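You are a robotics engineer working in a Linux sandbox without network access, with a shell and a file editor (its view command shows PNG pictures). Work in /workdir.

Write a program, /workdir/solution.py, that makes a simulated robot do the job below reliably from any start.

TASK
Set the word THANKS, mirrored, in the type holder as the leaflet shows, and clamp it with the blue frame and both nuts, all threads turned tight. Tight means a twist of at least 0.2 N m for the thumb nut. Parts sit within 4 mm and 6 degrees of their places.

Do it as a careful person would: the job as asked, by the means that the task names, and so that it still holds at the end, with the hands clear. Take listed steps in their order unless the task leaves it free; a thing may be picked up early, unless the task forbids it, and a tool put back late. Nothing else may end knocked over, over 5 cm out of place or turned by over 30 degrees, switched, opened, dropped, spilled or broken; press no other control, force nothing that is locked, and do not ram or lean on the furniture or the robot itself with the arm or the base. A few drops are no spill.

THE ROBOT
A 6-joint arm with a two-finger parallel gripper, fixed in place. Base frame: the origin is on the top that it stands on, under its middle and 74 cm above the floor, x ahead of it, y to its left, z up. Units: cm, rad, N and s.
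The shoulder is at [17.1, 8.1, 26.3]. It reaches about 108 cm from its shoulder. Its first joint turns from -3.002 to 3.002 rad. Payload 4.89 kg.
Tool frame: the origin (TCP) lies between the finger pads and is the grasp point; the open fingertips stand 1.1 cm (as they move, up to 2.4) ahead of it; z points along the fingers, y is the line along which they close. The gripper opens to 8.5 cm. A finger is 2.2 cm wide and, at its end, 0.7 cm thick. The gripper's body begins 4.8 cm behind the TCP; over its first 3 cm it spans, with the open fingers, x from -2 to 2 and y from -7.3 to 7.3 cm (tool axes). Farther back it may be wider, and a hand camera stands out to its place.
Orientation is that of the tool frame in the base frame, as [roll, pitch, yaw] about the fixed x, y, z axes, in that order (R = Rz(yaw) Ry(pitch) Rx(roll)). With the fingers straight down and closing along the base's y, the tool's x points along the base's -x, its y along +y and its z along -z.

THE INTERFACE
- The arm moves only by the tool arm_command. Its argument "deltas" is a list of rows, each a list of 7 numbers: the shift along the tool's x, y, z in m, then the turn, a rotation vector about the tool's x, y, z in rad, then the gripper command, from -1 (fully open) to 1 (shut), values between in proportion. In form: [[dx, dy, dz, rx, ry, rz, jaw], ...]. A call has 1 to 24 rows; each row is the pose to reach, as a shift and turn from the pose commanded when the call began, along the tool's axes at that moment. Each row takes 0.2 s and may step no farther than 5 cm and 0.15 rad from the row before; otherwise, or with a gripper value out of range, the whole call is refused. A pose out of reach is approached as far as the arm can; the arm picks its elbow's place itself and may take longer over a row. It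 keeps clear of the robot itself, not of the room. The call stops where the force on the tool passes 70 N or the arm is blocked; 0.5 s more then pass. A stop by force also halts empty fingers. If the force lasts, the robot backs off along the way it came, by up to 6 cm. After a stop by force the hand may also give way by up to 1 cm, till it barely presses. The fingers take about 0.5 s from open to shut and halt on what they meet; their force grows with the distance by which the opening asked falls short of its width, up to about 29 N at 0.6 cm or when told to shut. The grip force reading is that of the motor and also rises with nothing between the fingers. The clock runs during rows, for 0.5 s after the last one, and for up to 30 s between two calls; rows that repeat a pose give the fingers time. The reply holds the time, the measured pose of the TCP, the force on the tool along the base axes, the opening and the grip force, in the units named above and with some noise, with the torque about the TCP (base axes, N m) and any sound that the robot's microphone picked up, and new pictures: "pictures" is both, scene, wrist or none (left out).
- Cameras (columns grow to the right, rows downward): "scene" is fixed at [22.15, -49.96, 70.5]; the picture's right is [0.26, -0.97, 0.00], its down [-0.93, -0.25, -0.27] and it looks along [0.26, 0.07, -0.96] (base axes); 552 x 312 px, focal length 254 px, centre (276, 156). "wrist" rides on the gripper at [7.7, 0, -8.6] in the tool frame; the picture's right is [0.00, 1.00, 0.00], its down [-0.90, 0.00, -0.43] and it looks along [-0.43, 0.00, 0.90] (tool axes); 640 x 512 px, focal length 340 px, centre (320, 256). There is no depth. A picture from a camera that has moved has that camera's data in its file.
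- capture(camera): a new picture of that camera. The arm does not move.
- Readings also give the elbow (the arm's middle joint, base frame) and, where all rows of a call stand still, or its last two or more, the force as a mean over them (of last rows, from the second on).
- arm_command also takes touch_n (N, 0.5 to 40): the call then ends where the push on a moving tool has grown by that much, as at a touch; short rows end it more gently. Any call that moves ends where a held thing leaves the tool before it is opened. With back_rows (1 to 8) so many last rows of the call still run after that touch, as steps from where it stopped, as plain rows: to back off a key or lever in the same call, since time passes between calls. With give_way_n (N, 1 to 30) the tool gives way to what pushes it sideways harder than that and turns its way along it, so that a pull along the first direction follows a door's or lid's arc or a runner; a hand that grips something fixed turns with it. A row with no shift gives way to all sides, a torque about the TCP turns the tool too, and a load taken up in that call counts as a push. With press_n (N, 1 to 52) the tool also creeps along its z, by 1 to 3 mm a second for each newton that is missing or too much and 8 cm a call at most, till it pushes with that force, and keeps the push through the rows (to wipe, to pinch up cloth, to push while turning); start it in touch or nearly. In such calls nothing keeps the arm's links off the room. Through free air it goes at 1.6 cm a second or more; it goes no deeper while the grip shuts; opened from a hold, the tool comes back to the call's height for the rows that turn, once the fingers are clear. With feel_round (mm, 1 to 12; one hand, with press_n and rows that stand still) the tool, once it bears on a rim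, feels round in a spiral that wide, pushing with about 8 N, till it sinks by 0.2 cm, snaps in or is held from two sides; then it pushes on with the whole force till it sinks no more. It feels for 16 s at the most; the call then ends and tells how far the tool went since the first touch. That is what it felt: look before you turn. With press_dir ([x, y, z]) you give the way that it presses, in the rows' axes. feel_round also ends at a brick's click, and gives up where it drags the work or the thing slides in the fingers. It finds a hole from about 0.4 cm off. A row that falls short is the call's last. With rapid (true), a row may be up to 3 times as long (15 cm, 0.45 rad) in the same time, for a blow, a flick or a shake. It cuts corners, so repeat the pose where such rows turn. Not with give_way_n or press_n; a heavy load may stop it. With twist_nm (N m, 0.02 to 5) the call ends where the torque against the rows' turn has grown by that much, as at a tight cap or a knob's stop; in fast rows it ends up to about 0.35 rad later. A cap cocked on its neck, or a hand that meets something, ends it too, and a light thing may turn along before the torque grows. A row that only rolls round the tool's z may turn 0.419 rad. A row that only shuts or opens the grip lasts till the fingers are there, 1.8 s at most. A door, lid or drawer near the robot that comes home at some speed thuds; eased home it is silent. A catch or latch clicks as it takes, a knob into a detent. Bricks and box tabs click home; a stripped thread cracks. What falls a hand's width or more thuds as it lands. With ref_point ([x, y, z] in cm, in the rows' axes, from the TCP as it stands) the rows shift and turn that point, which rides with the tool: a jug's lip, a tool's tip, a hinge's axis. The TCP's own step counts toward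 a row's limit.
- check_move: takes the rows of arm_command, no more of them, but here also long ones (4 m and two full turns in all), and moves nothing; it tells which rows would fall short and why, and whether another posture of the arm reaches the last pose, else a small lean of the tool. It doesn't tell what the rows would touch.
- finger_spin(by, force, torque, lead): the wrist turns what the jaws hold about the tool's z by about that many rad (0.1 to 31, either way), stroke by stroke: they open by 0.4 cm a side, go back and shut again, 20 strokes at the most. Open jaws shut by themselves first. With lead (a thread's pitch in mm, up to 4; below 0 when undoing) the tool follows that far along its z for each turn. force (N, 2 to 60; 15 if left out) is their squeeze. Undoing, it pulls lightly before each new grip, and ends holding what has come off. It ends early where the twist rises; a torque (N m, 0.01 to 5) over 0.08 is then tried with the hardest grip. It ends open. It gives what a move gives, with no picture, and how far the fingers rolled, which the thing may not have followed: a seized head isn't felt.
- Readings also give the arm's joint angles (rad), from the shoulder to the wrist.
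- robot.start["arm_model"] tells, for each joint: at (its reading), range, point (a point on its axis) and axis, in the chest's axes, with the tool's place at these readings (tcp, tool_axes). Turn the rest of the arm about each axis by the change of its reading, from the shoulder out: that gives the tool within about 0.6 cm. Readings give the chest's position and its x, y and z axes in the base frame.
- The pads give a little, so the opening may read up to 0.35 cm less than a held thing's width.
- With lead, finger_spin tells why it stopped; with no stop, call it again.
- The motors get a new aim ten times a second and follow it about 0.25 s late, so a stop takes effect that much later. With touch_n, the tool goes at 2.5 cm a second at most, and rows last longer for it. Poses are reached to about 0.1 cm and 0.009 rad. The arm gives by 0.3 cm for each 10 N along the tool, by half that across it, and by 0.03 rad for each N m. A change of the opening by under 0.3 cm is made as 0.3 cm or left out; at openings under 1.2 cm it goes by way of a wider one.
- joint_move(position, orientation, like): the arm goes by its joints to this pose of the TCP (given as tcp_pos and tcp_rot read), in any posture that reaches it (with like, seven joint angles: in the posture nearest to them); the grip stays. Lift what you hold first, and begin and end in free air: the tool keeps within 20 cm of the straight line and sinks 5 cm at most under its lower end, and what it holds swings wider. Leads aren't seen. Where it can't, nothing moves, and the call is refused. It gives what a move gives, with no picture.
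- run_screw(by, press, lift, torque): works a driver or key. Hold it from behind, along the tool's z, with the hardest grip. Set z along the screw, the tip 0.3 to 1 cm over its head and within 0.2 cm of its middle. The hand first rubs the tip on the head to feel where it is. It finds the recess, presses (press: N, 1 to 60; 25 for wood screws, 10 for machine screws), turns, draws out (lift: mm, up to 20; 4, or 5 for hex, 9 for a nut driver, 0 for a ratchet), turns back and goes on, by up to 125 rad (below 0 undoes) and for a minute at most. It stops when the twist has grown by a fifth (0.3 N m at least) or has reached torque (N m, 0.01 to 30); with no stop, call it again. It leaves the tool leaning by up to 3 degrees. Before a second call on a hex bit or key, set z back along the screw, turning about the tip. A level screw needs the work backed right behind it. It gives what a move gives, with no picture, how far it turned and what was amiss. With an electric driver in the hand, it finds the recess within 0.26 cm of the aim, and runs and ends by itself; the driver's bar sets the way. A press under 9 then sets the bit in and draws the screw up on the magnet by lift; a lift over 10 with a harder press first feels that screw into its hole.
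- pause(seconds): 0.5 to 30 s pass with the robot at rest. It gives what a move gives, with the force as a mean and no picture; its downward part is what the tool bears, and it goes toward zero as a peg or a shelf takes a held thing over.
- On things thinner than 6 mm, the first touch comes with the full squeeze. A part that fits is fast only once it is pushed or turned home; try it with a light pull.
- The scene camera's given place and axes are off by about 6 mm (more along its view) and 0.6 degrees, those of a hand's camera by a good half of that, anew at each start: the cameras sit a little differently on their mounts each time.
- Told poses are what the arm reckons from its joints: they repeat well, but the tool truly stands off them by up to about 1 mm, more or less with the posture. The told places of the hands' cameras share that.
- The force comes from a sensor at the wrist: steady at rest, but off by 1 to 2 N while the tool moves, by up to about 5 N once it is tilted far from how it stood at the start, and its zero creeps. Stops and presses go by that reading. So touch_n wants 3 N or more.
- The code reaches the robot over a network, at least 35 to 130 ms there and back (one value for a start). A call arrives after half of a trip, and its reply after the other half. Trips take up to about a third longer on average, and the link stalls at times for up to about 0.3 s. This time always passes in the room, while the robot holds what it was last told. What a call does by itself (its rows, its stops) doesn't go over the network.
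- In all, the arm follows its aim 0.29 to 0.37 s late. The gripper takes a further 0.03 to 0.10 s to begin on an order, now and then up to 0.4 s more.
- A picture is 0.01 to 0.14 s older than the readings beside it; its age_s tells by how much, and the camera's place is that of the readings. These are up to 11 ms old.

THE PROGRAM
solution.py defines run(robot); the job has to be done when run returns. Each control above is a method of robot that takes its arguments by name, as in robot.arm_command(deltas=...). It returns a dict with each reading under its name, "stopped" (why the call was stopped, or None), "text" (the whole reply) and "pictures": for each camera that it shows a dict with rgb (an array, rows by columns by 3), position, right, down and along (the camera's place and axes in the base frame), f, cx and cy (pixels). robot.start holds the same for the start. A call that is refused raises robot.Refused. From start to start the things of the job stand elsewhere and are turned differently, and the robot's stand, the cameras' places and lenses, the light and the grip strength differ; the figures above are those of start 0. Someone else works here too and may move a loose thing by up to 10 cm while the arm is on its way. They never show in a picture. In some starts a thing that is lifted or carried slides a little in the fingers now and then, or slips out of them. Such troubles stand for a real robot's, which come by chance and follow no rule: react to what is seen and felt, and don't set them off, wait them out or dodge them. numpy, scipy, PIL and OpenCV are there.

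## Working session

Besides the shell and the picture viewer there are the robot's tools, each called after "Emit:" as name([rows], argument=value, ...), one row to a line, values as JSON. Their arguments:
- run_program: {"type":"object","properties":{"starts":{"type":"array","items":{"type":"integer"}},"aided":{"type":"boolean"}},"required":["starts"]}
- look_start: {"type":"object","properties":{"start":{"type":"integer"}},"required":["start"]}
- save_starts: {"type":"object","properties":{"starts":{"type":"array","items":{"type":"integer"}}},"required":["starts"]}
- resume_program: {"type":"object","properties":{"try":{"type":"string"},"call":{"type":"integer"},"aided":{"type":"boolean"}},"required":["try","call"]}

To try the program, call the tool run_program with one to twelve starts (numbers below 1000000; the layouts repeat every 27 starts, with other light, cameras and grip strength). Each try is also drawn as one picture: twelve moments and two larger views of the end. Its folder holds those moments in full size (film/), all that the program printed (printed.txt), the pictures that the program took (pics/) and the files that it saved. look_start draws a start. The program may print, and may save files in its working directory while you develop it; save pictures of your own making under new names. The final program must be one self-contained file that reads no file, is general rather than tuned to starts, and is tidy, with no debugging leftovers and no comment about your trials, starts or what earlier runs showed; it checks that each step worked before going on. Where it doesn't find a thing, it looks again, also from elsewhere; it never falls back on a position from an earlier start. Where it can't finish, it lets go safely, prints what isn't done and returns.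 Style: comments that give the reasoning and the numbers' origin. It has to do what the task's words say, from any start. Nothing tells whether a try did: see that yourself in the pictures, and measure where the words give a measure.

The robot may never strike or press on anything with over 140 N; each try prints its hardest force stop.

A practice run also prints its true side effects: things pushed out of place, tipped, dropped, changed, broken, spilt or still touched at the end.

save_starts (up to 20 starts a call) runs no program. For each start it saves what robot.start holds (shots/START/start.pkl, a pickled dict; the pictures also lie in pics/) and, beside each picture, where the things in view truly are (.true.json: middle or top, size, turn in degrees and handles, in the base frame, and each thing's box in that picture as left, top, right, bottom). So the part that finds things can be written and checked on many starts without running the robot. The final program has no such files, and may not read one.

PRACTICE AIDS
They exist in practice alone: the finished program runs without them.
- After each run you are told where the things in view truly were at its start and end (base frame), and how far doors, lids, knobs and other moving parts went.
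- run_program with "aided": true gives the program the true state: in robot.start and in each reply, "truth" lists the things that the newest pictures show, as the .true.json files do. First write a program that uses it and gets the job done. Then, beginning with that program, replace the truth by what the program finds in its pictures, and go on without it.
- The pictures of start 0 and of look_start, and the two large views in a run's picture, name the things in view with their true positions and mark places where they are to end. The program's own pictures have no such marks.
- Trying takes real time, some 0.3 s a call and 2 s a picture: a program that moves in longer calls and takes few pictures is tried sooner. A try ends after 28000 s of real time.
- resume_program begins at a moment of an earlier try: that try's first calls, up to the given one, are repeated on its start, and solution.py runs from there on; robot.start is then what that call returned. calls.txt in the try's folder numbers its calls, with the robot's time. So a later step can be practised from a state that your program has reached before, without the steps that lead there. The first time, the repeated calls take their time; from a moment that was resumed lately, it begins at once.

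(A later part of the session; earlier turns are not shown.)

```bash
cd /workdir && wc -l src/*.py && cat build.sh show.py ed.py && ls runs | tail -20
```

```text
  127 src/a_geometry.py
  218 src/b_arm.py
  167 src/c_parts.py
  176 src/d_camera.py
  135 src/e_finding.py
  205 src/f_small.py
  133 src/g_grips.py
  310 src/h_bench.py
  388 src/i_job.py
 1859 total
#!/bin/bash
cd /workdir
if [ "$1" = final ]; then cat src/*.py | grep -v '#D$' > solution.py; else cat src/*.py rec.py > solution.py; fi
python3 -c "import ast;ast.parse(open('solution.py').read())"; python3 -m pyflakes solution.py 2>/dev/null | head; wc -l solution.py
"""compact summary of a run's notes"""
import sys,re,glob
for run in sorted(sum([glob.glob('/workdir/runs/'+a) for a in sys.argv[1].split(',')],[])):
    L=[l.rstrip() for l in open(run+'/notes.txt')]
    pat=sys.argv[2] if len(sys.argv)>2 else 'PRINT|STOPPED|CRASH|Error|File '
    print('==',run.split('/')[-1],L[-1].split()[0],'calls')
    for l in L:
        if re.search(pat,l): print('  ',l[:190])
def edit(f,*pairs):
    f='/workdir/src/'+f; s=open(f).read()
    for a,b in pairs:
        assert s.count(a)==1,(f,a,s.count(a))
        s=s.replace(a,b)
    open(f,'w').write(s)
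010_start24
011_start24
012_start24
013_start24
014_start24
015_start24
016_start0
016_start1
016_start3
016_start4
017_start3
018_start1
019_start10
019_start13
019_start17
019_start2
019_start27
019_start3
019_start4
019_start5
```

```bash
cd /workdir && cat src/a_geometry.py src/b_arm.py
```

```text
"""Set THANKS, mirrored, in the type holder and clamp it with the frame and both nuts.

The leaflet's order: S and K, N and A, H and T, the spacer, the frame, the nuts.
Seen with the handle pointing away, S stands at the left end of the pocket, the
spacer at the right end, and the letters' heads point to the handle.

All things are found with the hand camera.  The fits leave about 0.5 mm of play,
so each part is lined up in a picture that shows it in the fingers together with
the holder.  Lengths are in cm, angles in rad, forces in N.
"""
import collections
import functools
import itertools

import cv2
import numpy as np
from scipy.ndimage import gaussian_filter1d
from scipy.spatial.transform import Rotation

UP = np.array([0.0, 0.0, 1.0])
deg = np.radians


class Trouble(Exception):
    """A step cannot be done."""


class Mishap(Trouble):
    """A step went wrong in a way that a new try may mend."""


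# ---------------------------------------------------------------- geometry

def turn(x=0.0, y=0.0, z=0.0):
    """The matrix of a rotation vector."""
    return cv2.Rodrigues(np.array([x, y, z], float))[0]


def turn_of(R):
    return Rotation.from_matrix(R).as_rotvec()


def norm(v):
    return float(np.linalg.norm(v))


def heading(v):
    return float(np.arctan2(v[1], v[0]))


def ring(count, start=0.0):
    """So many angles, evenly round the circle."""
    return start + np.arange(count) * 2 * np.pi / count


class Pose:
    """A rigid placement; `pose @ x` carries another pose, or points, along."""

    def __init__(self, p=(0, 0, 0), R=np.eye(3)):
        self.p, self.R = np.array(p, float), np.array(R, float)

    def __matmul__(self, other):
        if isinstance(other, Pose):
            return Pose(self @ other.p, self.R @ other.R)
        return np.asarray(other, float) @ self.R.T + self.p

    def inv(self):
        return Pose(-self.R.T @ self.p, self.R.T)

    def nudged(self, step):
        """Shifted and turned by six numbers along the pose's own axes."""
        return self @ Pose(step[:3], turn(*step[3:]))

    def step_to(self, other):
        rel = self.inv() @ other
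        return np.r_[rel.p, turn_of(rel.R)]

    def shifted(self, shift):
        return Pose(self.p + shift, self.R)

    def at_height(self, z):
        return Pose([self.p[0], self.p[1], z], self.R)

    def levelled(self):
        return flat(*self.p, self.yaw)

    @property
    def yaw(self):
        return heading(self.R[:, 0])

    @property
    def tilt(self):
        return float(np.arccos(np.clip(self.R[2, 2], -1, 1)))


def flat(x, y, z=0.0, yaw=0.0):
    return Pose([x, y, z], turn(z=yaw))


def fingers_down(yaw):
    """Tool axes with the fingers straight down and the camera towards yaw."""
    return turn(z=yaw) @ np.diag([1.0, -1.0, -1.0])


def box(x, y, z):
    """A box as its lowest and highest corner; a single number stands for plus and minus."""
    return np.array([(-s, s) if np.isscalar(s) else sorted(s) for s in (x, y, z)], float).T


def corners(solid):
    return np.array(list(itertools.product(*solid.T)))


def placed(pose, solids):
    return [(pose, solid) for solid in solids]


def grown(solids, margin):
    return [(pose, solid + [[-margin], [margin]]) for pose, solid in solids]


def distance_to(points, solid):
    """Signed distance of points from a box."""
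    d = np.maximum(solid[0] - points, points - solid[1])
    return np.linalg.norm(np.maximum(d, 0), axis=-1) + np.minimum(d.max(-1), 0)


# ---------------------------------------------------------------- the arm

# Link lengths as robot.start["arm_model"] gives them: the first axis at the
# shoulder's height, upper arm, forearm, and the wrist's three offsets.
SHOULDER = np.array([6.0, 0.0, 26.3])
UPPER_ARM, FOREARM, WRIST_SIDE, WRIST_OUT, WRIST_TO_TCP = 42.5, 39.2, 13.4, 10.0, 24.2
ELBOW_RANGE = (0.22, 2.80)   # a little inside the joint's 0.03 to 2.86
ROLL_LIMIT = 3.02            # the last joint ends at 3.05
# The robot's stand and the mast on it, measured in pictures.
PEDESTAL, MAST = box((-20, 15.3), (-22, 14.5), (0, 10)), box((-10, -6), (-19, -14.5), (0, 55))
WIDE = 8.5


def fingertip(opening):
    """How far the fingertips stand ahead of the TCP: they swing on a 5.7 cm link,
    from 1.1 cm when open to 2.4 cm when shut."""
    return 2.42 - 5.7 + np.sqrt(5.7 ** 2 - (opening / 2 - 0.63) ** 2)


def arm_axes(base, pitch):
    """Outward and sideways in the arm's plane, and the way of the wrist's middle link."""
    out = np.array([np.cos(base), np.sin(base), 0.0])
    return out, np.array([-out[1], out[0], 0.0]), out * np.cos(pitch) - UP * np.sin(pitch)


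class Posture:
    """The elbow-up posture of a tool pose.  `wrist` is the tool's pitch in the arm's
    plane, its lean out of that plane and the last joint's angle."""

    def __init__(self, tool):
        x, z = tool.R[:, 0], tool.R[:, 2]
        self.centre = tool.p - WRIST_TO_TCP * z
        v = self.centre - SHOULDER
        base = heading(v) - np.arcsin(WRIST_SIDE / max(norm(v[:2]), WRIST_SIDE))
        pitch = np.arctan2(-z @ arm_axes(base, 0)[0], -z[2])
        out, self.side, self.link = arm_axes(base, pitch)
        roll = np.arctan2(np.cross(x, self.link) @ z, -self.link @ x)
        self.wrist = np.array([pitch, -np.arcsin(np.clip(z @ self.side, -1, 1)), roll])
        v = v - WRIST_OUT * self.link
        cos = ((v @ out) ** 2 + v[2] ** 2 - UPPER_ARM ** 2 - FOREARM ** 2) / (2 * UPPER_ARM * FOREARM)
        self.bend = np.arccos(np.clip(cos, -1, 1))
        rise = np.arctan2(v @ out, v[2]) - np.arctan2(
            FOREARM * np.sin(self.bend), UPPER_ARM + FOREARM * np.cos(self.bend))
        self.elbow = SHOULDER + UPPER_ARM * (out * np.sin(rise) + UP * np.cos(rise))
        self.reachable = (ELBOW_RANGE[0] < self.bend < ELBOW_RANGE[1] and abs(roll) < ROLL_LIMIT
                          and abs(self.wrist[1]) < 1.1 and rise > -1.3)


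def tool_from_wrist(p, wrist):
    """The inverse of Posture.wrist: the tool's pose at p."""
    pitch, lean, roll = wrist
    v = p - SHOULDER
    base = heading(v) - np.arcsin(np.clip((WRIST_SIDE - WRIST_TO_TCP * np.sin(lean)) / norm(v[:2]), -1, 1))
    _, side, link = arm_axes(base, pitch)
    z = np.cross(side, link) * np.cos(lean) - side * np.sin(lean)
    x = turn(*(z * roll)) @ -link
    return Pose(p, np.column_stack([x, np.cross(z, x), z]))


@functools.lru_cache(None)
def hand_balls(opening):
    """The hand as balls (x, y, z, radius) in the tool frame; sizes from the robot's
    description and from pictures.  The fingers are exact, the rest has some margin."""
    o, tip = opening / 2, fingertip(opening)
    balls = [(x, s * (o + dy), tip - dz, 0.0) for s in (1, -1) for x in np.linspace(-1.1, 1.1, 5)
             for dy, dz in ((0, 0), (0.7, 0), (0, 0.7), (0.7, 0.7), (0, 1.3), (1.2, 1.3), (1.2, 2.2), (1.2, 3.1))]
    for s in (1, -1):
        balls += [(0, s * (o + 0.8), tip - 5.2, 1.9), (0, s * (4.4 + 0.2 * o), -6.5, 2.3), (0, s * 2, -7, 2.3)]
    balls += [(0, 0, -11.5, 4.2), (0, 0, -15.5, 4.6), (8.3, 0, -10.2, 3.0), (5, 0, -12, 2.5)]
    return np.array(balls)


class Room:
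    """What the robot has to keep clear of: a floor, its stand, its own upper arm and
    the given solids (pairs of pose and box)."""

    def __init__(self, solids, floor=0.0):
        poses, boxes = zip((Pose(), PEDESTAL), (Pose(), MAST), *solids)
        self.places, self.axes = np.array([[pose.p] for pose in poses]), np.array([pose.R for pose in poses])
        self.boxes, self.floor = np.array(boxes).transpose(1, 0, 2)[:, :, None], floor

    def clearance(self, tool, opening, load=np.zeros((0, 3))):
        """The least gap at this pose, far below zero if it is out of reach.  `load` is
        points of a held part, in the tool frame."""
        posture = Posture(tool)
        if not posture.reachable:
            return -99.0
        hand = hand_balls(round(opening, 1))
        middle = posture.centre - WRIST_OUT * posture.link
        first = middle - WRIST_SIDE * posture.side
        wrist = [posture.centre + d * tool.R[:, 2] for d in (4, 0, -3)]
        wrist += [middle + d * posture.link for d in (5, 0, -2)]
        forearm = [first + d * posture.side for d in (9, 4.5, -2)]
        forearm += [first + t * (posture.elbow - first) for t in np.linspace(0, 1, 9)]
        points = np.vstack([tool @ load, tool @ hand[:, :3], wrist, forearm])
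        # The links have a radius of 4 cm, the elbow one of 6; the rest is margin.
        radii = np.r_[np.zeros(len(load)), hand[:, 3], [5.2] * len(wrist), [5.5] * (len(forearm) - 1), 7.5]
        gaps = np.minimum(distance_to((points - self.places) @ self.axes, self.boxes).min(0), points[:, 2] - self.floor)
        # The upper arm swings in the same plane as the hand.
        upper = SHOULDER + WRIST_SIDE * posture.side + np.outer(np.linspace(0, 0.6, 5), posture.elbow - SHOULDER)
        apart = np.linalg.norm(points[:-len(forearm), None] - upper, axis=2).min(1) - 6.5
        return min((gaps - radii).min(), (apart - radii[:len(apart)]).min())


def sweep(start, end, step, turn_step=0.13):
    """Poses along the straight line from start to end, one for each row.  The wrist's
    angles change evenly, so the last joint never passes through its stop."""
    w0, w1 = Posture(start).wrist, Posture(end).wrist
    count = max(1, int(np.ceil(norm(end.p - start.p) / step)), int(norm(turn_of(start.R.T @ end.R)) / turn_step))
    while True:
        poses = [tool_from_wrist(start.p + t * (end.p - start.p), w0 + t * (w1 - w0))
                 for t in np.linspace(0, 1, count + 1)]
        worst = max(norm(turn_of(a.R.T @ b.R)) for a, b in zip(poses, poses[1:]))
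        if worst <= turn_step or count > 200:
            return poses[1:]
        count = max(count + 1, int(count * worst / turn_step))


def route(start, end, clearance):
    """Poses to go by in straight lines, ending with `end`.  Detours are grown from both
    ends: first lifts, then places drawn by lot.  None if there is no way."""
    ends = [(pose, max(0.7 - clearance(pose), 0)) for pose in (start, end)]

    def free(pose):
        # 0.5 has to be left; near an end that has less, that much less.
        excuses = [lack * (1 - np.linalg.norm(near.step_to(pose) * [1, 1, 1, 6, 6, 6]) / 14) for near, lack in ends]
        return clearance(pose) + np.clip(max(excuses), 0, 6) > 0.5

    def clear(a, b):
        poses = sweep(a, b, 1.5, 0.08)
        return all(free(pose) for pose in poses[::4] + poses[2::4] + poses[1::2])

    def detours():
        for lift in (4, 9, 16, 26):
            for pose in (start, end):
                yield pose.shifted(UP * lift)
        lot = np.random.default_rng(0)
        wrists = np.array([Posture(pose).wrist for pose in (start, end)])
        for count in range(500):
            t, stray = lot.choice([0, 0.5, 1]), min(0.3 + count / 100, 1.3)
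            p = start.p + t * (end.p - start.p) + stray * lot.uniform([-20, -20, -3], [20, 20, 22])
            wrist = wrists[0] + lot.choice([t, lot.random()]) * (wrists[1] - wrists[0])
            yield tool_from_wrist(p, wrist * [lot.random(), lot.random(), 1] + stray * lot.normal(0, [0.2, 0.1, 0.5]))

    if clear(start, end):
        return [end]
    trees = [[start]], [[end]]
    for via in detours():
        if free(via):
            out, back = links = [next((path for path in tree[:12] if clear(path[-1], via)), None) for tree in trees]
            if out and back:
                return out[1:] + [via] + back[::-1]
            for tree, path in zip(trees, links):
                if path:
                    tree.append(path + [via])
    return None


class Arm:
    """Moves given as poses in the base frame, each from the last reading."""

    def __init__(self, robot):
        self.robot, self.reply, self.jaw = robot, robot.start, -1.0

    @property
    def tool(self):
        return Pose(self.reply["tcp_pos"], Rotation.from_euler("xyz", self.reply["tcp_rot"]).as_matrix())

    @property
    def opening(self):
        return self.reply["opening"]

    def send(self, poses, **options):
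        """One call; tells why it was stopped, if it was."""
        tool = self.tool
        rows = [[*map(float, tool.step_to(pose) * [0.01, 0.01, 0.01, 1, 1, 1]), self.jaw] for pose in poses]
        self.reply = self.robot.arm_command(deltas=rows, **options)
        if any(key.startswith("out of reach") for key in self.reply):
            raise Mishap("the arm could not reach a pose")
        return self.reply["stopped"]

    def follow(self, poses, **options):
        """Any number of rows.  Each call starts from where the last one really ended."""
        for first in range(0, len(poses), 22):
            lead_in = sweep(self.tool, poses[first], 4.6, 0.135)
            if len(lead_in) > 3:
                raise Mishap("the arm strayed from its way")
            stopped = self.send(lead_in + poses[first + 1:first + 22], **options)
            if stopped:
                return stopped
        return None

    def line(self, target, step=3.0, **options):
        return self.follow(sweep(self.tool, target, step), **options)

    def settle(self, target):
        """A move ends up to 1 mm and 0.009 rad off; take that out by the readings."""
        for _ in range(4):
            miss = self.tool.step_to(target)
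            if norm(miss[:3]) < 0.022 and norm(miss[3:]) < 0.002:
                return
            self.follow(sweep(self.tool, target, 1.0) + [target])

    def wait(self, rows=3, **options):
        return self.send([self.tool] * rows, **options)

    def set_opening(self, opening):
        jaw = float(np.clip(1 - 2 * opening / WIDE, -1, 1))
        if jaw != self.jaw:
            self.jaw = jaw
            self.wait()

    def spin(self, angle, twist, pitch):
        """Run a nut along its thread; the fingers are left open."""
        self.reply = self.robot.finger_spin(by=angle, torque=twist, lead=pitch)
        self.jaw = 1 - 2 * self.opening / WIDE
```

```bash
cd /workdir && cat src/c_parts.py src/d_camera.py
```

```text
# ---------------------------------------------------------------- the parts
# All sizes were measured by fitting these outlines to close pictures from many sides.

def outline(points, z, spacing, margin=0.0):
    """Samples (place, direction) along a closed polygon at height z."""
    points = np.array(points, float)
    rows = []
    for a, b in zip(points, np.roll(points, -1, axis=0)):
        length = norm(b - a)
        count = int(round((length - 2 * margin) / spacing))
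        for t in (np.arange(count) + 0.5) / max(count, 1):
            rows.append([*(a + (b - a) * (margin + t * (length - 2 * margin)) / length), z, *((b - a) / length), 0])
    return np.array(rows)


def rectangle(hx, hy):
    return [(hx, hy), (-hx, hy), (-hx, -hy), (hx, -hy)]


def circle(x, radius, z, count):
    return np.array([[x + radius * np.cos(a), radius * np.sin(a), z, -np.sin(a), np.cos(a), 0] for a in ring(count)])


def uprights(hx, hy, heights):
    return np.array([[x, y, z, 0, 0, 1] for x, y in rectangle(hx, hy) for z in heights])


def walls(outer_x, outer_y, inner_x, inner_y, z):
    """A plate with a rectangular opening, as four boxes."""
    return ([box(outer_x, (s * inner_y, s * outer_y), z) for s in (1, -1)]
            + [box((s * inner_x, s * outer_x), outer_y, z) for s in (1, -1)])


class Shape:
    """A part's edges and the boxes that it fills.  `bold` edges are plain in any light
    and lead the fit; `bright` edges are bold ones with the brighter side to their left;
    `rods` are pairs of samples along an axis and a radius, and their outlines are bold too.
    The parts that are handled also have a colour, a height, the width by which they are
    set, and the turns about their z that leave them looking the same."""

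    def __init__(self, name, solids, bold=(), fine=(), bright=(), rods=(),
                 colour=None, top=0.0, width=0.0, turns=(0.0,)):
        self.name, self.colour, self.top, self.width, self.turns = name, colour, top, width, turns
        groups = [(g, kind, 0.0) for kind, gs in enumerate((fine, bold, bright)) for g in gs]
        groups += [(axis, 1, side * radius) for axis, radius in rods for side in (1, -1)]
        self.edges = np.vstack([g for g, _, _ in groups])
        self.kind, self.aside = np.vstack([[(kind, aside)] * len(g) for g, kind, aside in groups]).T
        self.solids = self.hides = solids


POCKET_X, POCKET_Y, POCKET_FLOOR, PLATE_TOP = 6.53, 1.55, 0.8, 1.4
STUD_X, STUD_TOP = 10.45, 3.2
STUDS = [("S", -STUD_X), ("spacer", STUD_X)]
HOLDER_RIM = outline(rectangle(12.47, 2.93), 0.76, 0.4, 0.25)
STUD_TIPS = [circle(s * STUD_X, 0.195, 3.13, 10) for s in (1, -1)]
HANDLE = np.array([[0, y, 1.05, 0, 1, 0] for y in np.linspace(7.7, 12.7, 16)]), 1.03
HOLDER = Shape(
    "holder",
    [box(1.15, (3, 13.5), (0, 2.3)), box(12.4, 2.9, (0, 0.75))] + walls(12.07, 2.11, POCKET_X, POCKET_Y, (0, PLATE_TOP))
    + [box((s * STUD_X - 0.3, s * STUD_X + 0.3), 0.3, (0, 3.1)) for s in (1, -1)],
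    bold=[HOLDER_RIM], rods=[HANDLE],
    fine=[outline(rectangle(12.07, 2.11), PLATE_TOP, 0.5, 0.25)] + STUD_TIPS
    + [outline(rectangle(POCKET_X, POCKET_Y), z, 0.35, 0.2) for z in (PLATE_TOP, POCKET_FLOOR)])
HOLDER.hides = HOLDER.solids[1:] + [box(1.15, (3, 4.7), (0, 1.4))]

FRAME_LAID, FRAME_SEAT = 1.2, 1.45   # its underside on its wooden rest and on the holder
FRAME = Shape(
    "frame", walls(11.8, 2.0, 6.57, 1.16, (0, 0.43)), colour="blue", top=0.5, width=4.0, turns=ring(2),
    bold=[outline(rectangle(11.87, 2.02), 0.44, 0.4, 0.25), outline(rectangle(6.57, 1.16), 0.44, 0.35, 0.2)],
    fine=[outline(rectangle(11.8, 2.0), 0, 0.5, 0.25), outline(rectangle(6.57, 1.16), 0, 0.5, 0.2)]
    + [circle(s * STUD_X, 0.336, 0.44, 14) for s in (1, -1)])

# The frame's holes leave 0.04 round the studs, so once it is on, its edges are the holder's.
FRAMED = Shape("holder", HOLDER.hides, bold=[HOLDER_RIM, FRAME.edges[FRAME.kind == 1] + [0, 0, FRAME_SEAT, 0, 0, 0]],
               rods=[HANDLE], fine=STUD_TIPS)

REST_SOLIDS = [box(8.4, 1.1, (0, 1.15))] + [box((s * 7.0, s * 8.4), 3.5, (0, 1.15)) for s in (1, -1)]

NUT_RADIUS, NUT_HIGH = 1.29, 1.3
NUT_START, NUT_SEAT = 2.53, 1.95   # its underside where the thread begins, and on the frame
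NUT = Shape(
    "nut", [box(x, y, (0, NUT_HIGH)) for x, y in ((1.25, 0.5), (0.95, 0.95), (0.5, 1.25))],
    colour="grey", top=NUT_HIGH, width=2 * NUT_RADIUS, turns=ring(24),
    bold=[circle(0, NUT_RADIUS, NUT_HIGH, 40), circle(0, 0.32, NUT_HIGH, 20)])
NUT.hides = []

BOARD_FLOOR = 0.8   # the wooden board; the rims on two of its sides are 1.2 high
BOARD = Shape(
    "board", [box(10.5, 9.5, (0, BOARD_FLOOR))] + [box((s * 9.8, s * 10.5), 9.5, (0, 1.2)) for s in (1, -1)],
    bold=[outline(rectangle(10.5, 9.5), 0.9, 0.8, 0.5)])

# The leaflet stands on its front edge, along x, and leans back towards +y on two props.
LEAFLET_SHEET = Pose(R=turn(x=-np.arctan2(16, 26.5)))
LEAFLET = Shape("leaflet", [], bold=[outline([(21, 31), (-21, 31), (-21, 0), (21, 0)], 0, 1.0, 0.5)])
LEAFLET.edges = np.hstack([(LEAFLET_SHEET @ Pose(R=turn(x=np.pi / 2))) @ part for part in np.hsplit(LEAFLET.edges, 2)])
LEAFLET_SOLIDS = [(LEAFLET_SHEET, box(21, (0, 0.6), (0, 31))), (Pose(), box(21, (0, 19.3), (0, 0.5))),
                  (Pose(), box(15, (6, 19.3), (0, 9))), (Pose(), box(15, (11, 19.3), (0, 18)))]

# The faces of the type, mirrored as they are cast, in tenths of a mm; the head is
# towards +y.  Outlines run anticlockwise, the A's hole clockwise.
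HALF_S = [(-57, 50), (-34, 33), (-25, 44), (-14, 49), (0, 51), (12, 50), (22, 46), (30, 37), (30, 30), (22, 22),
          (13, 18), (-24, 12), (-42, 2), (-56, -13), (-62, -33), (-56, -54), (-40, -71), (-22, -79), (0, -82),
          (24, -78), (45, -67)]
FACES = {
    "S": [HALF_S + [(-x, -y) for x, y in HALF_S]],
    "K": [[(-79, 82), (-3, 12), (-79, -77), (-79, -82), (-42, -82), (21, -9), (48, -33), (48, -82), (79, -82),
           (79, 82), (48, 82), (48, 10), (-35, 82)]],
    "N": [[(94, 82), (53, 82), (-63, -45), (-63, 82), (-94, 82), (-94, -82), (-53, -82), (63, 45), (63, -82),
           (94, -82)]],
    "A": [[(-20, 82), (-85, -82), (-52, -82), (-37, -47), (37, -47), (52, -82), (85, -82), (20, 82)],
          [(0, 50), (25, -16), (-25, -16)]],
    "H": [[(90, 82), (58, 82), (58, 15), (-58, 15), (-58, 82), (-90, 82), (-90, -82), (-58, -82), (-58, -15),
           (58, -15), (58, -82), (90, -82)]],
    "T": [[(74, 82), (-74, 82), (-74, 51), (-16, 51), (-16, -82), (16, -82), (16, 51), (74, 51)]],
    "E": [[(59, 82), (-59, 82), (-59, 51), (27, 51), (27, 15), (-44, 15), (-44, -16), (27, -16), (27, -51),
           (-59, -51), (-59, -82), (59, -82)]],
    "L": [[(54, 82), (22, 82), (22, -51), (-54, -51), (-54, -82), (54, -82)]],
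}
FOOT_Y, FOOT_HIGH, BODY_Y, FACE_Z = 1.5, 0.6, 1.1, 2.5


class Sort(Shape):
    """A piece of type: a foot that fills the pocket's width, a narrower body that the
    frame's window goes over, and, but for the spacer, a raised face on a dark ground."""

    def __init__(self, name, width, top):
        self.half = h = width / 2
        self.face = [np.array(line) / 100 for line in FACES.get(name, [])]
        body = [outline(rectangle(h, FOOT_Y - 0.01), z, 0.2, 0.15) for z in (0.03, FOOT_HIGH - 0.03)]
        body += [outline(rectangle(h - 0.01, BODY_Y - 0.01), top - 0.06, 0.2, 0.15),
                 uprights(h - 0.01, BODY_Y - 0.01, np.arange(0.85, top - 0.2, 0.2)),
                 uprights(h - 0.01, FOOT_Y - 0.01, (0.2, 0.4))]
        edges = dict(fine=body, bright=[outline(line, FACE_Z, 0.14) for line in self.face]) if self.face else dict(bold=body)
        super().__init__(name, [box(h, FOOT_Y, (0, FOOT_HIGH)), box(h, BODY_Y, (0, top))], **edges,
                         colour="dark" if name == "spacer" else "brass", top=top, width=2 * BODY_Y,
                         turns=ring(2 if name in ("S", "N", "H", "spacer") else 1))
        self.hides = [box(h - 0.02, FOOT_Y - 0.02, (0.04, FOOT_HIGH - 0.04)),
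                      box(h - 0.02, BODY_Y - 0.02, (0.04, top - 0.07))]


SORTS = {name: Sort(name, width, 2.3) for name, width in
         dict(S=1.6, K=1.9, N=2.2, A=2.0, H=2.1, T=1.8, E=1.5, L=1.4).items()}
SORTS["spacer"] = Sort("spacer", 1.2, 2.1)
BRASS = Sort("brass", 1.9, 2.35)   # a letter whose face cannot be seen
ROW = ["S", "K", "N", "A", "H", "T", "spacer"]   # along the holder's x; the handle is towards +y
ROW_START = -6.5


class Piece:
    """A part at a pose; `merit` is how well its shape met the pictures there."""

    def __init__(self, shape, pose, merit=0.0):
        self.shape, self.pose, self.merit = shape, pose, merit
        self.name = shape.name

    @property
    def centre(self):
        return self.pose @ [0, 0, self.shape.top / 2]

    @property
    def solids(self):
        return placed(self.pose, self.shape.solids)

    def carried_by(self, pose):
        return Piece(self.shape, pose @ self.pose, self.merit)


# ---------------------------------------------------------------- the hand camera

CAMERA_TILT = np.arctan2(0.43, 0.9025)
TOLD_MOUNT = Pose([7.68, 0, -8.6], turn(y=-CAMERA_TILT) @ turn(z=np.pi / 2))


def hand_boxes(opening):
    """What the camera sees of the fingers and their links, in the tool frame."""
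    o, tip = opening / 2, fingertip(opening)
    parts = [(1.1, (o, o + 0.7), (tip - 4.3, tip)), (1.1, (o + 0.3, o + 1.25), (tip - 4.3, tip - 1.2)),
             (1.6, (o, o + 2.4), (tip - 7, tip - 3.9)), (1.6, (o, o + 4), (-7.5, tip - 4.7)),
             (1.6, (o, 7.3), (-7.5, -4.5)), (2.0, (0, o), (-7.5, -5.2))]
    return [box(x, (s * y[0], s * y[1]), z) for x, y, z in parts for s in (1, -1)]


def hidden(points, eye, solids):
    """Which points have a box between them and the eye."""
    out = np.zeros(len(points), bool)
    for pose, solid in solids:
        start, way = (points - pose.p) @ pose.R, (eye - points) @ pose.R + 1e-9
        low, high = (solid[0] + 0.004 - start) / way, (solid[1] - 0.004 - start) / way
        enter, leave = np.minimum(low, high).max(1), np.maximum(low, high).min(1)
        out |= (enter < leave) & (leave > 0) & (enter < 1)
    return out


class View:
    """A picture of the hand camera and where it was taken."""

    def __init__(self, picture, tool, opening, mount):
        self.image = picture["rgb"].astype(np.float32)
        self.f, self.centre = picture["f"], np.array([picture["cx"], picture["cy"]]) - 0.5
        self.size = np.array(self.image.shape[1::-1])
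        self.tool, self.hand = tool, placed(tool, hand_boxes(opening))
        self.colours = {}
        self.remount(mount)

    def remount(self, mount):
        self.camera = self.tool @ mount
        self.blocked = self.cover(self.hand, 5)

    def project(self, points):
        q = (np.asarray(points) - self.camera.p) @ self.camera.R
        return self.centre + self.f * q[..., :2] / np.maximum(q[..., 2:], 0.5)

    def ray(self, pixel):
        return self.camera.R @ np.r_[(np.asarray(pixel) - self.centre) / self.f, 1.0]

    def on_level(self, pixel, z):
        ray = self.ray(pixel)
        return self.camera.p + ray * (z - self.camera.p[2]) / ray[2]

    def in_picture(self, pixels, margin=4):
        return ((pixels > margin) & (pixels < self.size - 1 - margin)).all(-1)

    def shows(self, point, hiders=()):
        point = np.reshape(point, (1, 3))
        return bool(self.in_picture(self.project(point), 15)[0]
                    and not hidden(point, self.camera.p, self.hand + list(hiders))[0])

    def sample(self, pixels, image=None, method=cv2.INTER_LINEAR):
        pixels = pixels.astype(np.float32)
        return cv2.remap(self.image if image is None else image, pixels[..., 0], pixels[..., 1], method,
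                         borderMode=cv2.BORDER_REPLICATE)

    def cover(self, solids, grow=0):
        """The mask of the pixels that these boxes fill."""
        mask = np.zeros(self.image.shape[:2], np.uint8)
        for pose, solid in solids:
            hull = cv2.convexHull(np.round(self.project(pose @ corners(solid)) * 8).astype(np.int32))
            cv2.fillConvexPoly(mask, hull, 1, shift=3)
        return cv2.dilate(mask, np.ones((2 * grow + 1,) * 2, np.uint8)).astype(bool)


class Match:
    """A shape's edges looked up in a view, within `reach` pixels across each edge."""

    def __init__(self, view, shape, pose, reach, hiders=(), least_kind=0):
        points, ways = pose @ shape.edges[:, :3], shape.edges[:, 3:] @ pose.R.T
        aside = np.cross(ways, points - view.camera.p)
        points = points + aside * (shape.aside / (np.linalg.norm(aside, axis=1) + 1e-9))[:, None]
        pixels = view.project(points)
        keep = (shape.kind >= least_kind) & view.in_picture(pixels, reach + 3)
        keep &= ~hidden(points, view.camera.p, placed(pose, shape.hides) + view.hand + list(hiders))
        points, ways, pixels, self.kind = points[keep], ways[keep], pixels[keep], shape.kind[keep]
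        self.miss = self.weight = np.zeros(0)
        self.by_pose = self.by_camera = np.zeros((0, 6))
        if not keep.any():
            return
        along = view.project(points + 0.01 * ways) - pixels
        along /= np.linalg.norm(along, axis=1, keepdims=True) + 1e-9
        across = np.c_[along[:, 1], -along[:, 0]]   # to the left of the edge, as seen
        steps = np.arange(-reach - 2, reach + 2.01, 0.5)
        line = pixels[:, None] + steps[None, :, None] * across[:, None]
        profile = sum(view.sample(line + side * along[:, None], method=cv2.INTER_CUBIC) for side in (-1.2, 0, 1.2)) / 3
        slope = 2 * gaussian_filter1d(profile, 1.2, axis=1, order=1, mode="nearest")
        strength = np.where(self.kind[:, None] == 2, slope.sum(2) / np.sqrt(3), np.linalg.norm(slope, axis=2))
        inner = strength[:, 1:-1]
        peaks = (inner >= strength[:, :-2]) & (inner > strength[:, 2:]) & (abs(steps[1:-1]) <= reach)
        merit = inner * peaks * np.exp(-(steps[1:-1] / reach) ** 2)
        rows, best = np.arange(len(points)), merit.argmax(1) + 1
        a, b, c = (strength[rows, best + i] for i in (-1, 0, 1))
        found = merit.max(1) > 0
        self.miss = np.where(found, steps[best] + 0.25 * (a - c) / np.minimum(a - 2 * b + c, -1e-6), 0.0)
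        self.weight = found * np.clip((b - 2) / (2 + 0.08 * profile.mean((1, 2))), 0, 1)
        # How the edge moves across itself with a shift and turn of the part or the camera.
        q = (points - view.camera.p) @ view.camera.R
        g = view.f / q[:, 2:] * np.c_[across, -(across * q[:, :2]).sum(1) / q[:, 2]]
        self.by_camera = -np.c_[g, np.cross(q, g)]
        g = g @ view.camera.R.T
        self.by_pose = np.c_[g, np.cross(points - pose.p, g)]

    def agreement(self):
        """For each edge sample: 1 where a clear edge lies right on it."""
        return self.weight * np.exp(-(self.miss / 1.0) ** 2)


def robust_step(slopes, misses, weights, offset, spread, reach):
    """The least-squares step that outliers cannot pull far; `offset` is how far the
    unknowns already are from what was expected, within about `spread`."""
    step, scale = np.zeros(len(spread)), max(0.5, reach / 3)
    for i in range(4):
        # Neighbouring samples err together, so each counts as good to a pixel only.
        w = weights / (1 + ((misses - slopes @ step) / (scale * (2 if i == 0 else 1))) ** 2)
        step = np.linalg.solve(slopes.T @ (slopes * w[:, None]) + np.diag(1 / spread ** 2),
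                               slopes.T @ (w * misses) - offset / spread ** 2)
    return step


def lying(shift, turning):
    """How well a thing's pose is known when it lies on a level of known height."""
    return np.array([shift, shift, 1e-3, 1e-4, 1e-4, turning])


def fit(views, shape, start, spread, reaches, hiders=(), axes=np.eye(3)):
    """Pull a shape onto the edges in the views, the search narrowing as `reaches` says.
    `spread` is the start's uncertainty along and about `axes`.  Returns the pose and
    the share of the bold edges that were met."""
    pose, basis = start, np.kron(np.eye(2), axes)
    for reach in reaches:
        matches = [Match(view, shape, pose, reach, hiders, int(reach > 3)) for view in views]
        offset = np.r_[pose.p - start.p, turn_of(pose.R @ start.R.T)] @ basis
        step = basis @ robust_step(
            np.vstack([m.by_pose for m in matches]) @ basis, np.concatenate([m.miss for m in matches]),
            np.concatenate([m.weight for m in matches]), offset, np.asarray(spread, float), reach)
        pose = Pose(pose.p + step[:3], turn(*step[3:]) @ pose.R)
    met = np.concatenate([Match(view, shape, pose, 2, hiders, 1).agreement() for view in views])
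    return pose, float(met.mean()) if len(met) >= 12 else 0.0


def calibrate(views, things):
    """Find the camera's true place on the hand, which is some 5 mm off the told one.
    `things` are pairs of shape and rough pose, lying at known heights; only the right
    mount makes all views agree on them.  Returns the mount and the things' poses."""
    mount, poses = TOLD_MOUNT, [pose for _, pose in things]
    spread = np.r_[[0.4] * 3, [0.008] * 3, np.tile(lying(3.0, 0.3), len(things))]
    for reach in (24, 16, 12, 12, 8, 8, 6, 4, 3, 2, 2):
        slopes, misses, weights = [], [], []
        for view in views:
            view.remount(mount)
            for i, (shape, _) in enumerate(things):
                m = Match(view, shape, poses[i], reach, least_kind=int(reach > 3))
                block = np.zeros((len(m.miss), len(spread)))
                block[:, :6], block[:, 6 + 6 * i:12 + 6 * i] = m.by_camera, m.by_pose
                slopes.append(block)
                misses.append(m.miss)
                weights.append(m.weight)
        offset = np.r_[TOLD_MOUNT.step_to(mount), np.zeros(6 * len(things))]
        step = robust_step(np.vstack(slopes), np.concatenate(misses), np.concatenate(weights), offset, spread, reach)
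        mount = mount.nudged(step[:6])
        poses = [Pose(pose.p + s[:3], turn(*s[3:]) @ pose.R) for pose, s in zip(poses, step[6:].reshape(-1, 6))]
    for view in views:
        view.remount(mount)
    return mount, poses
```

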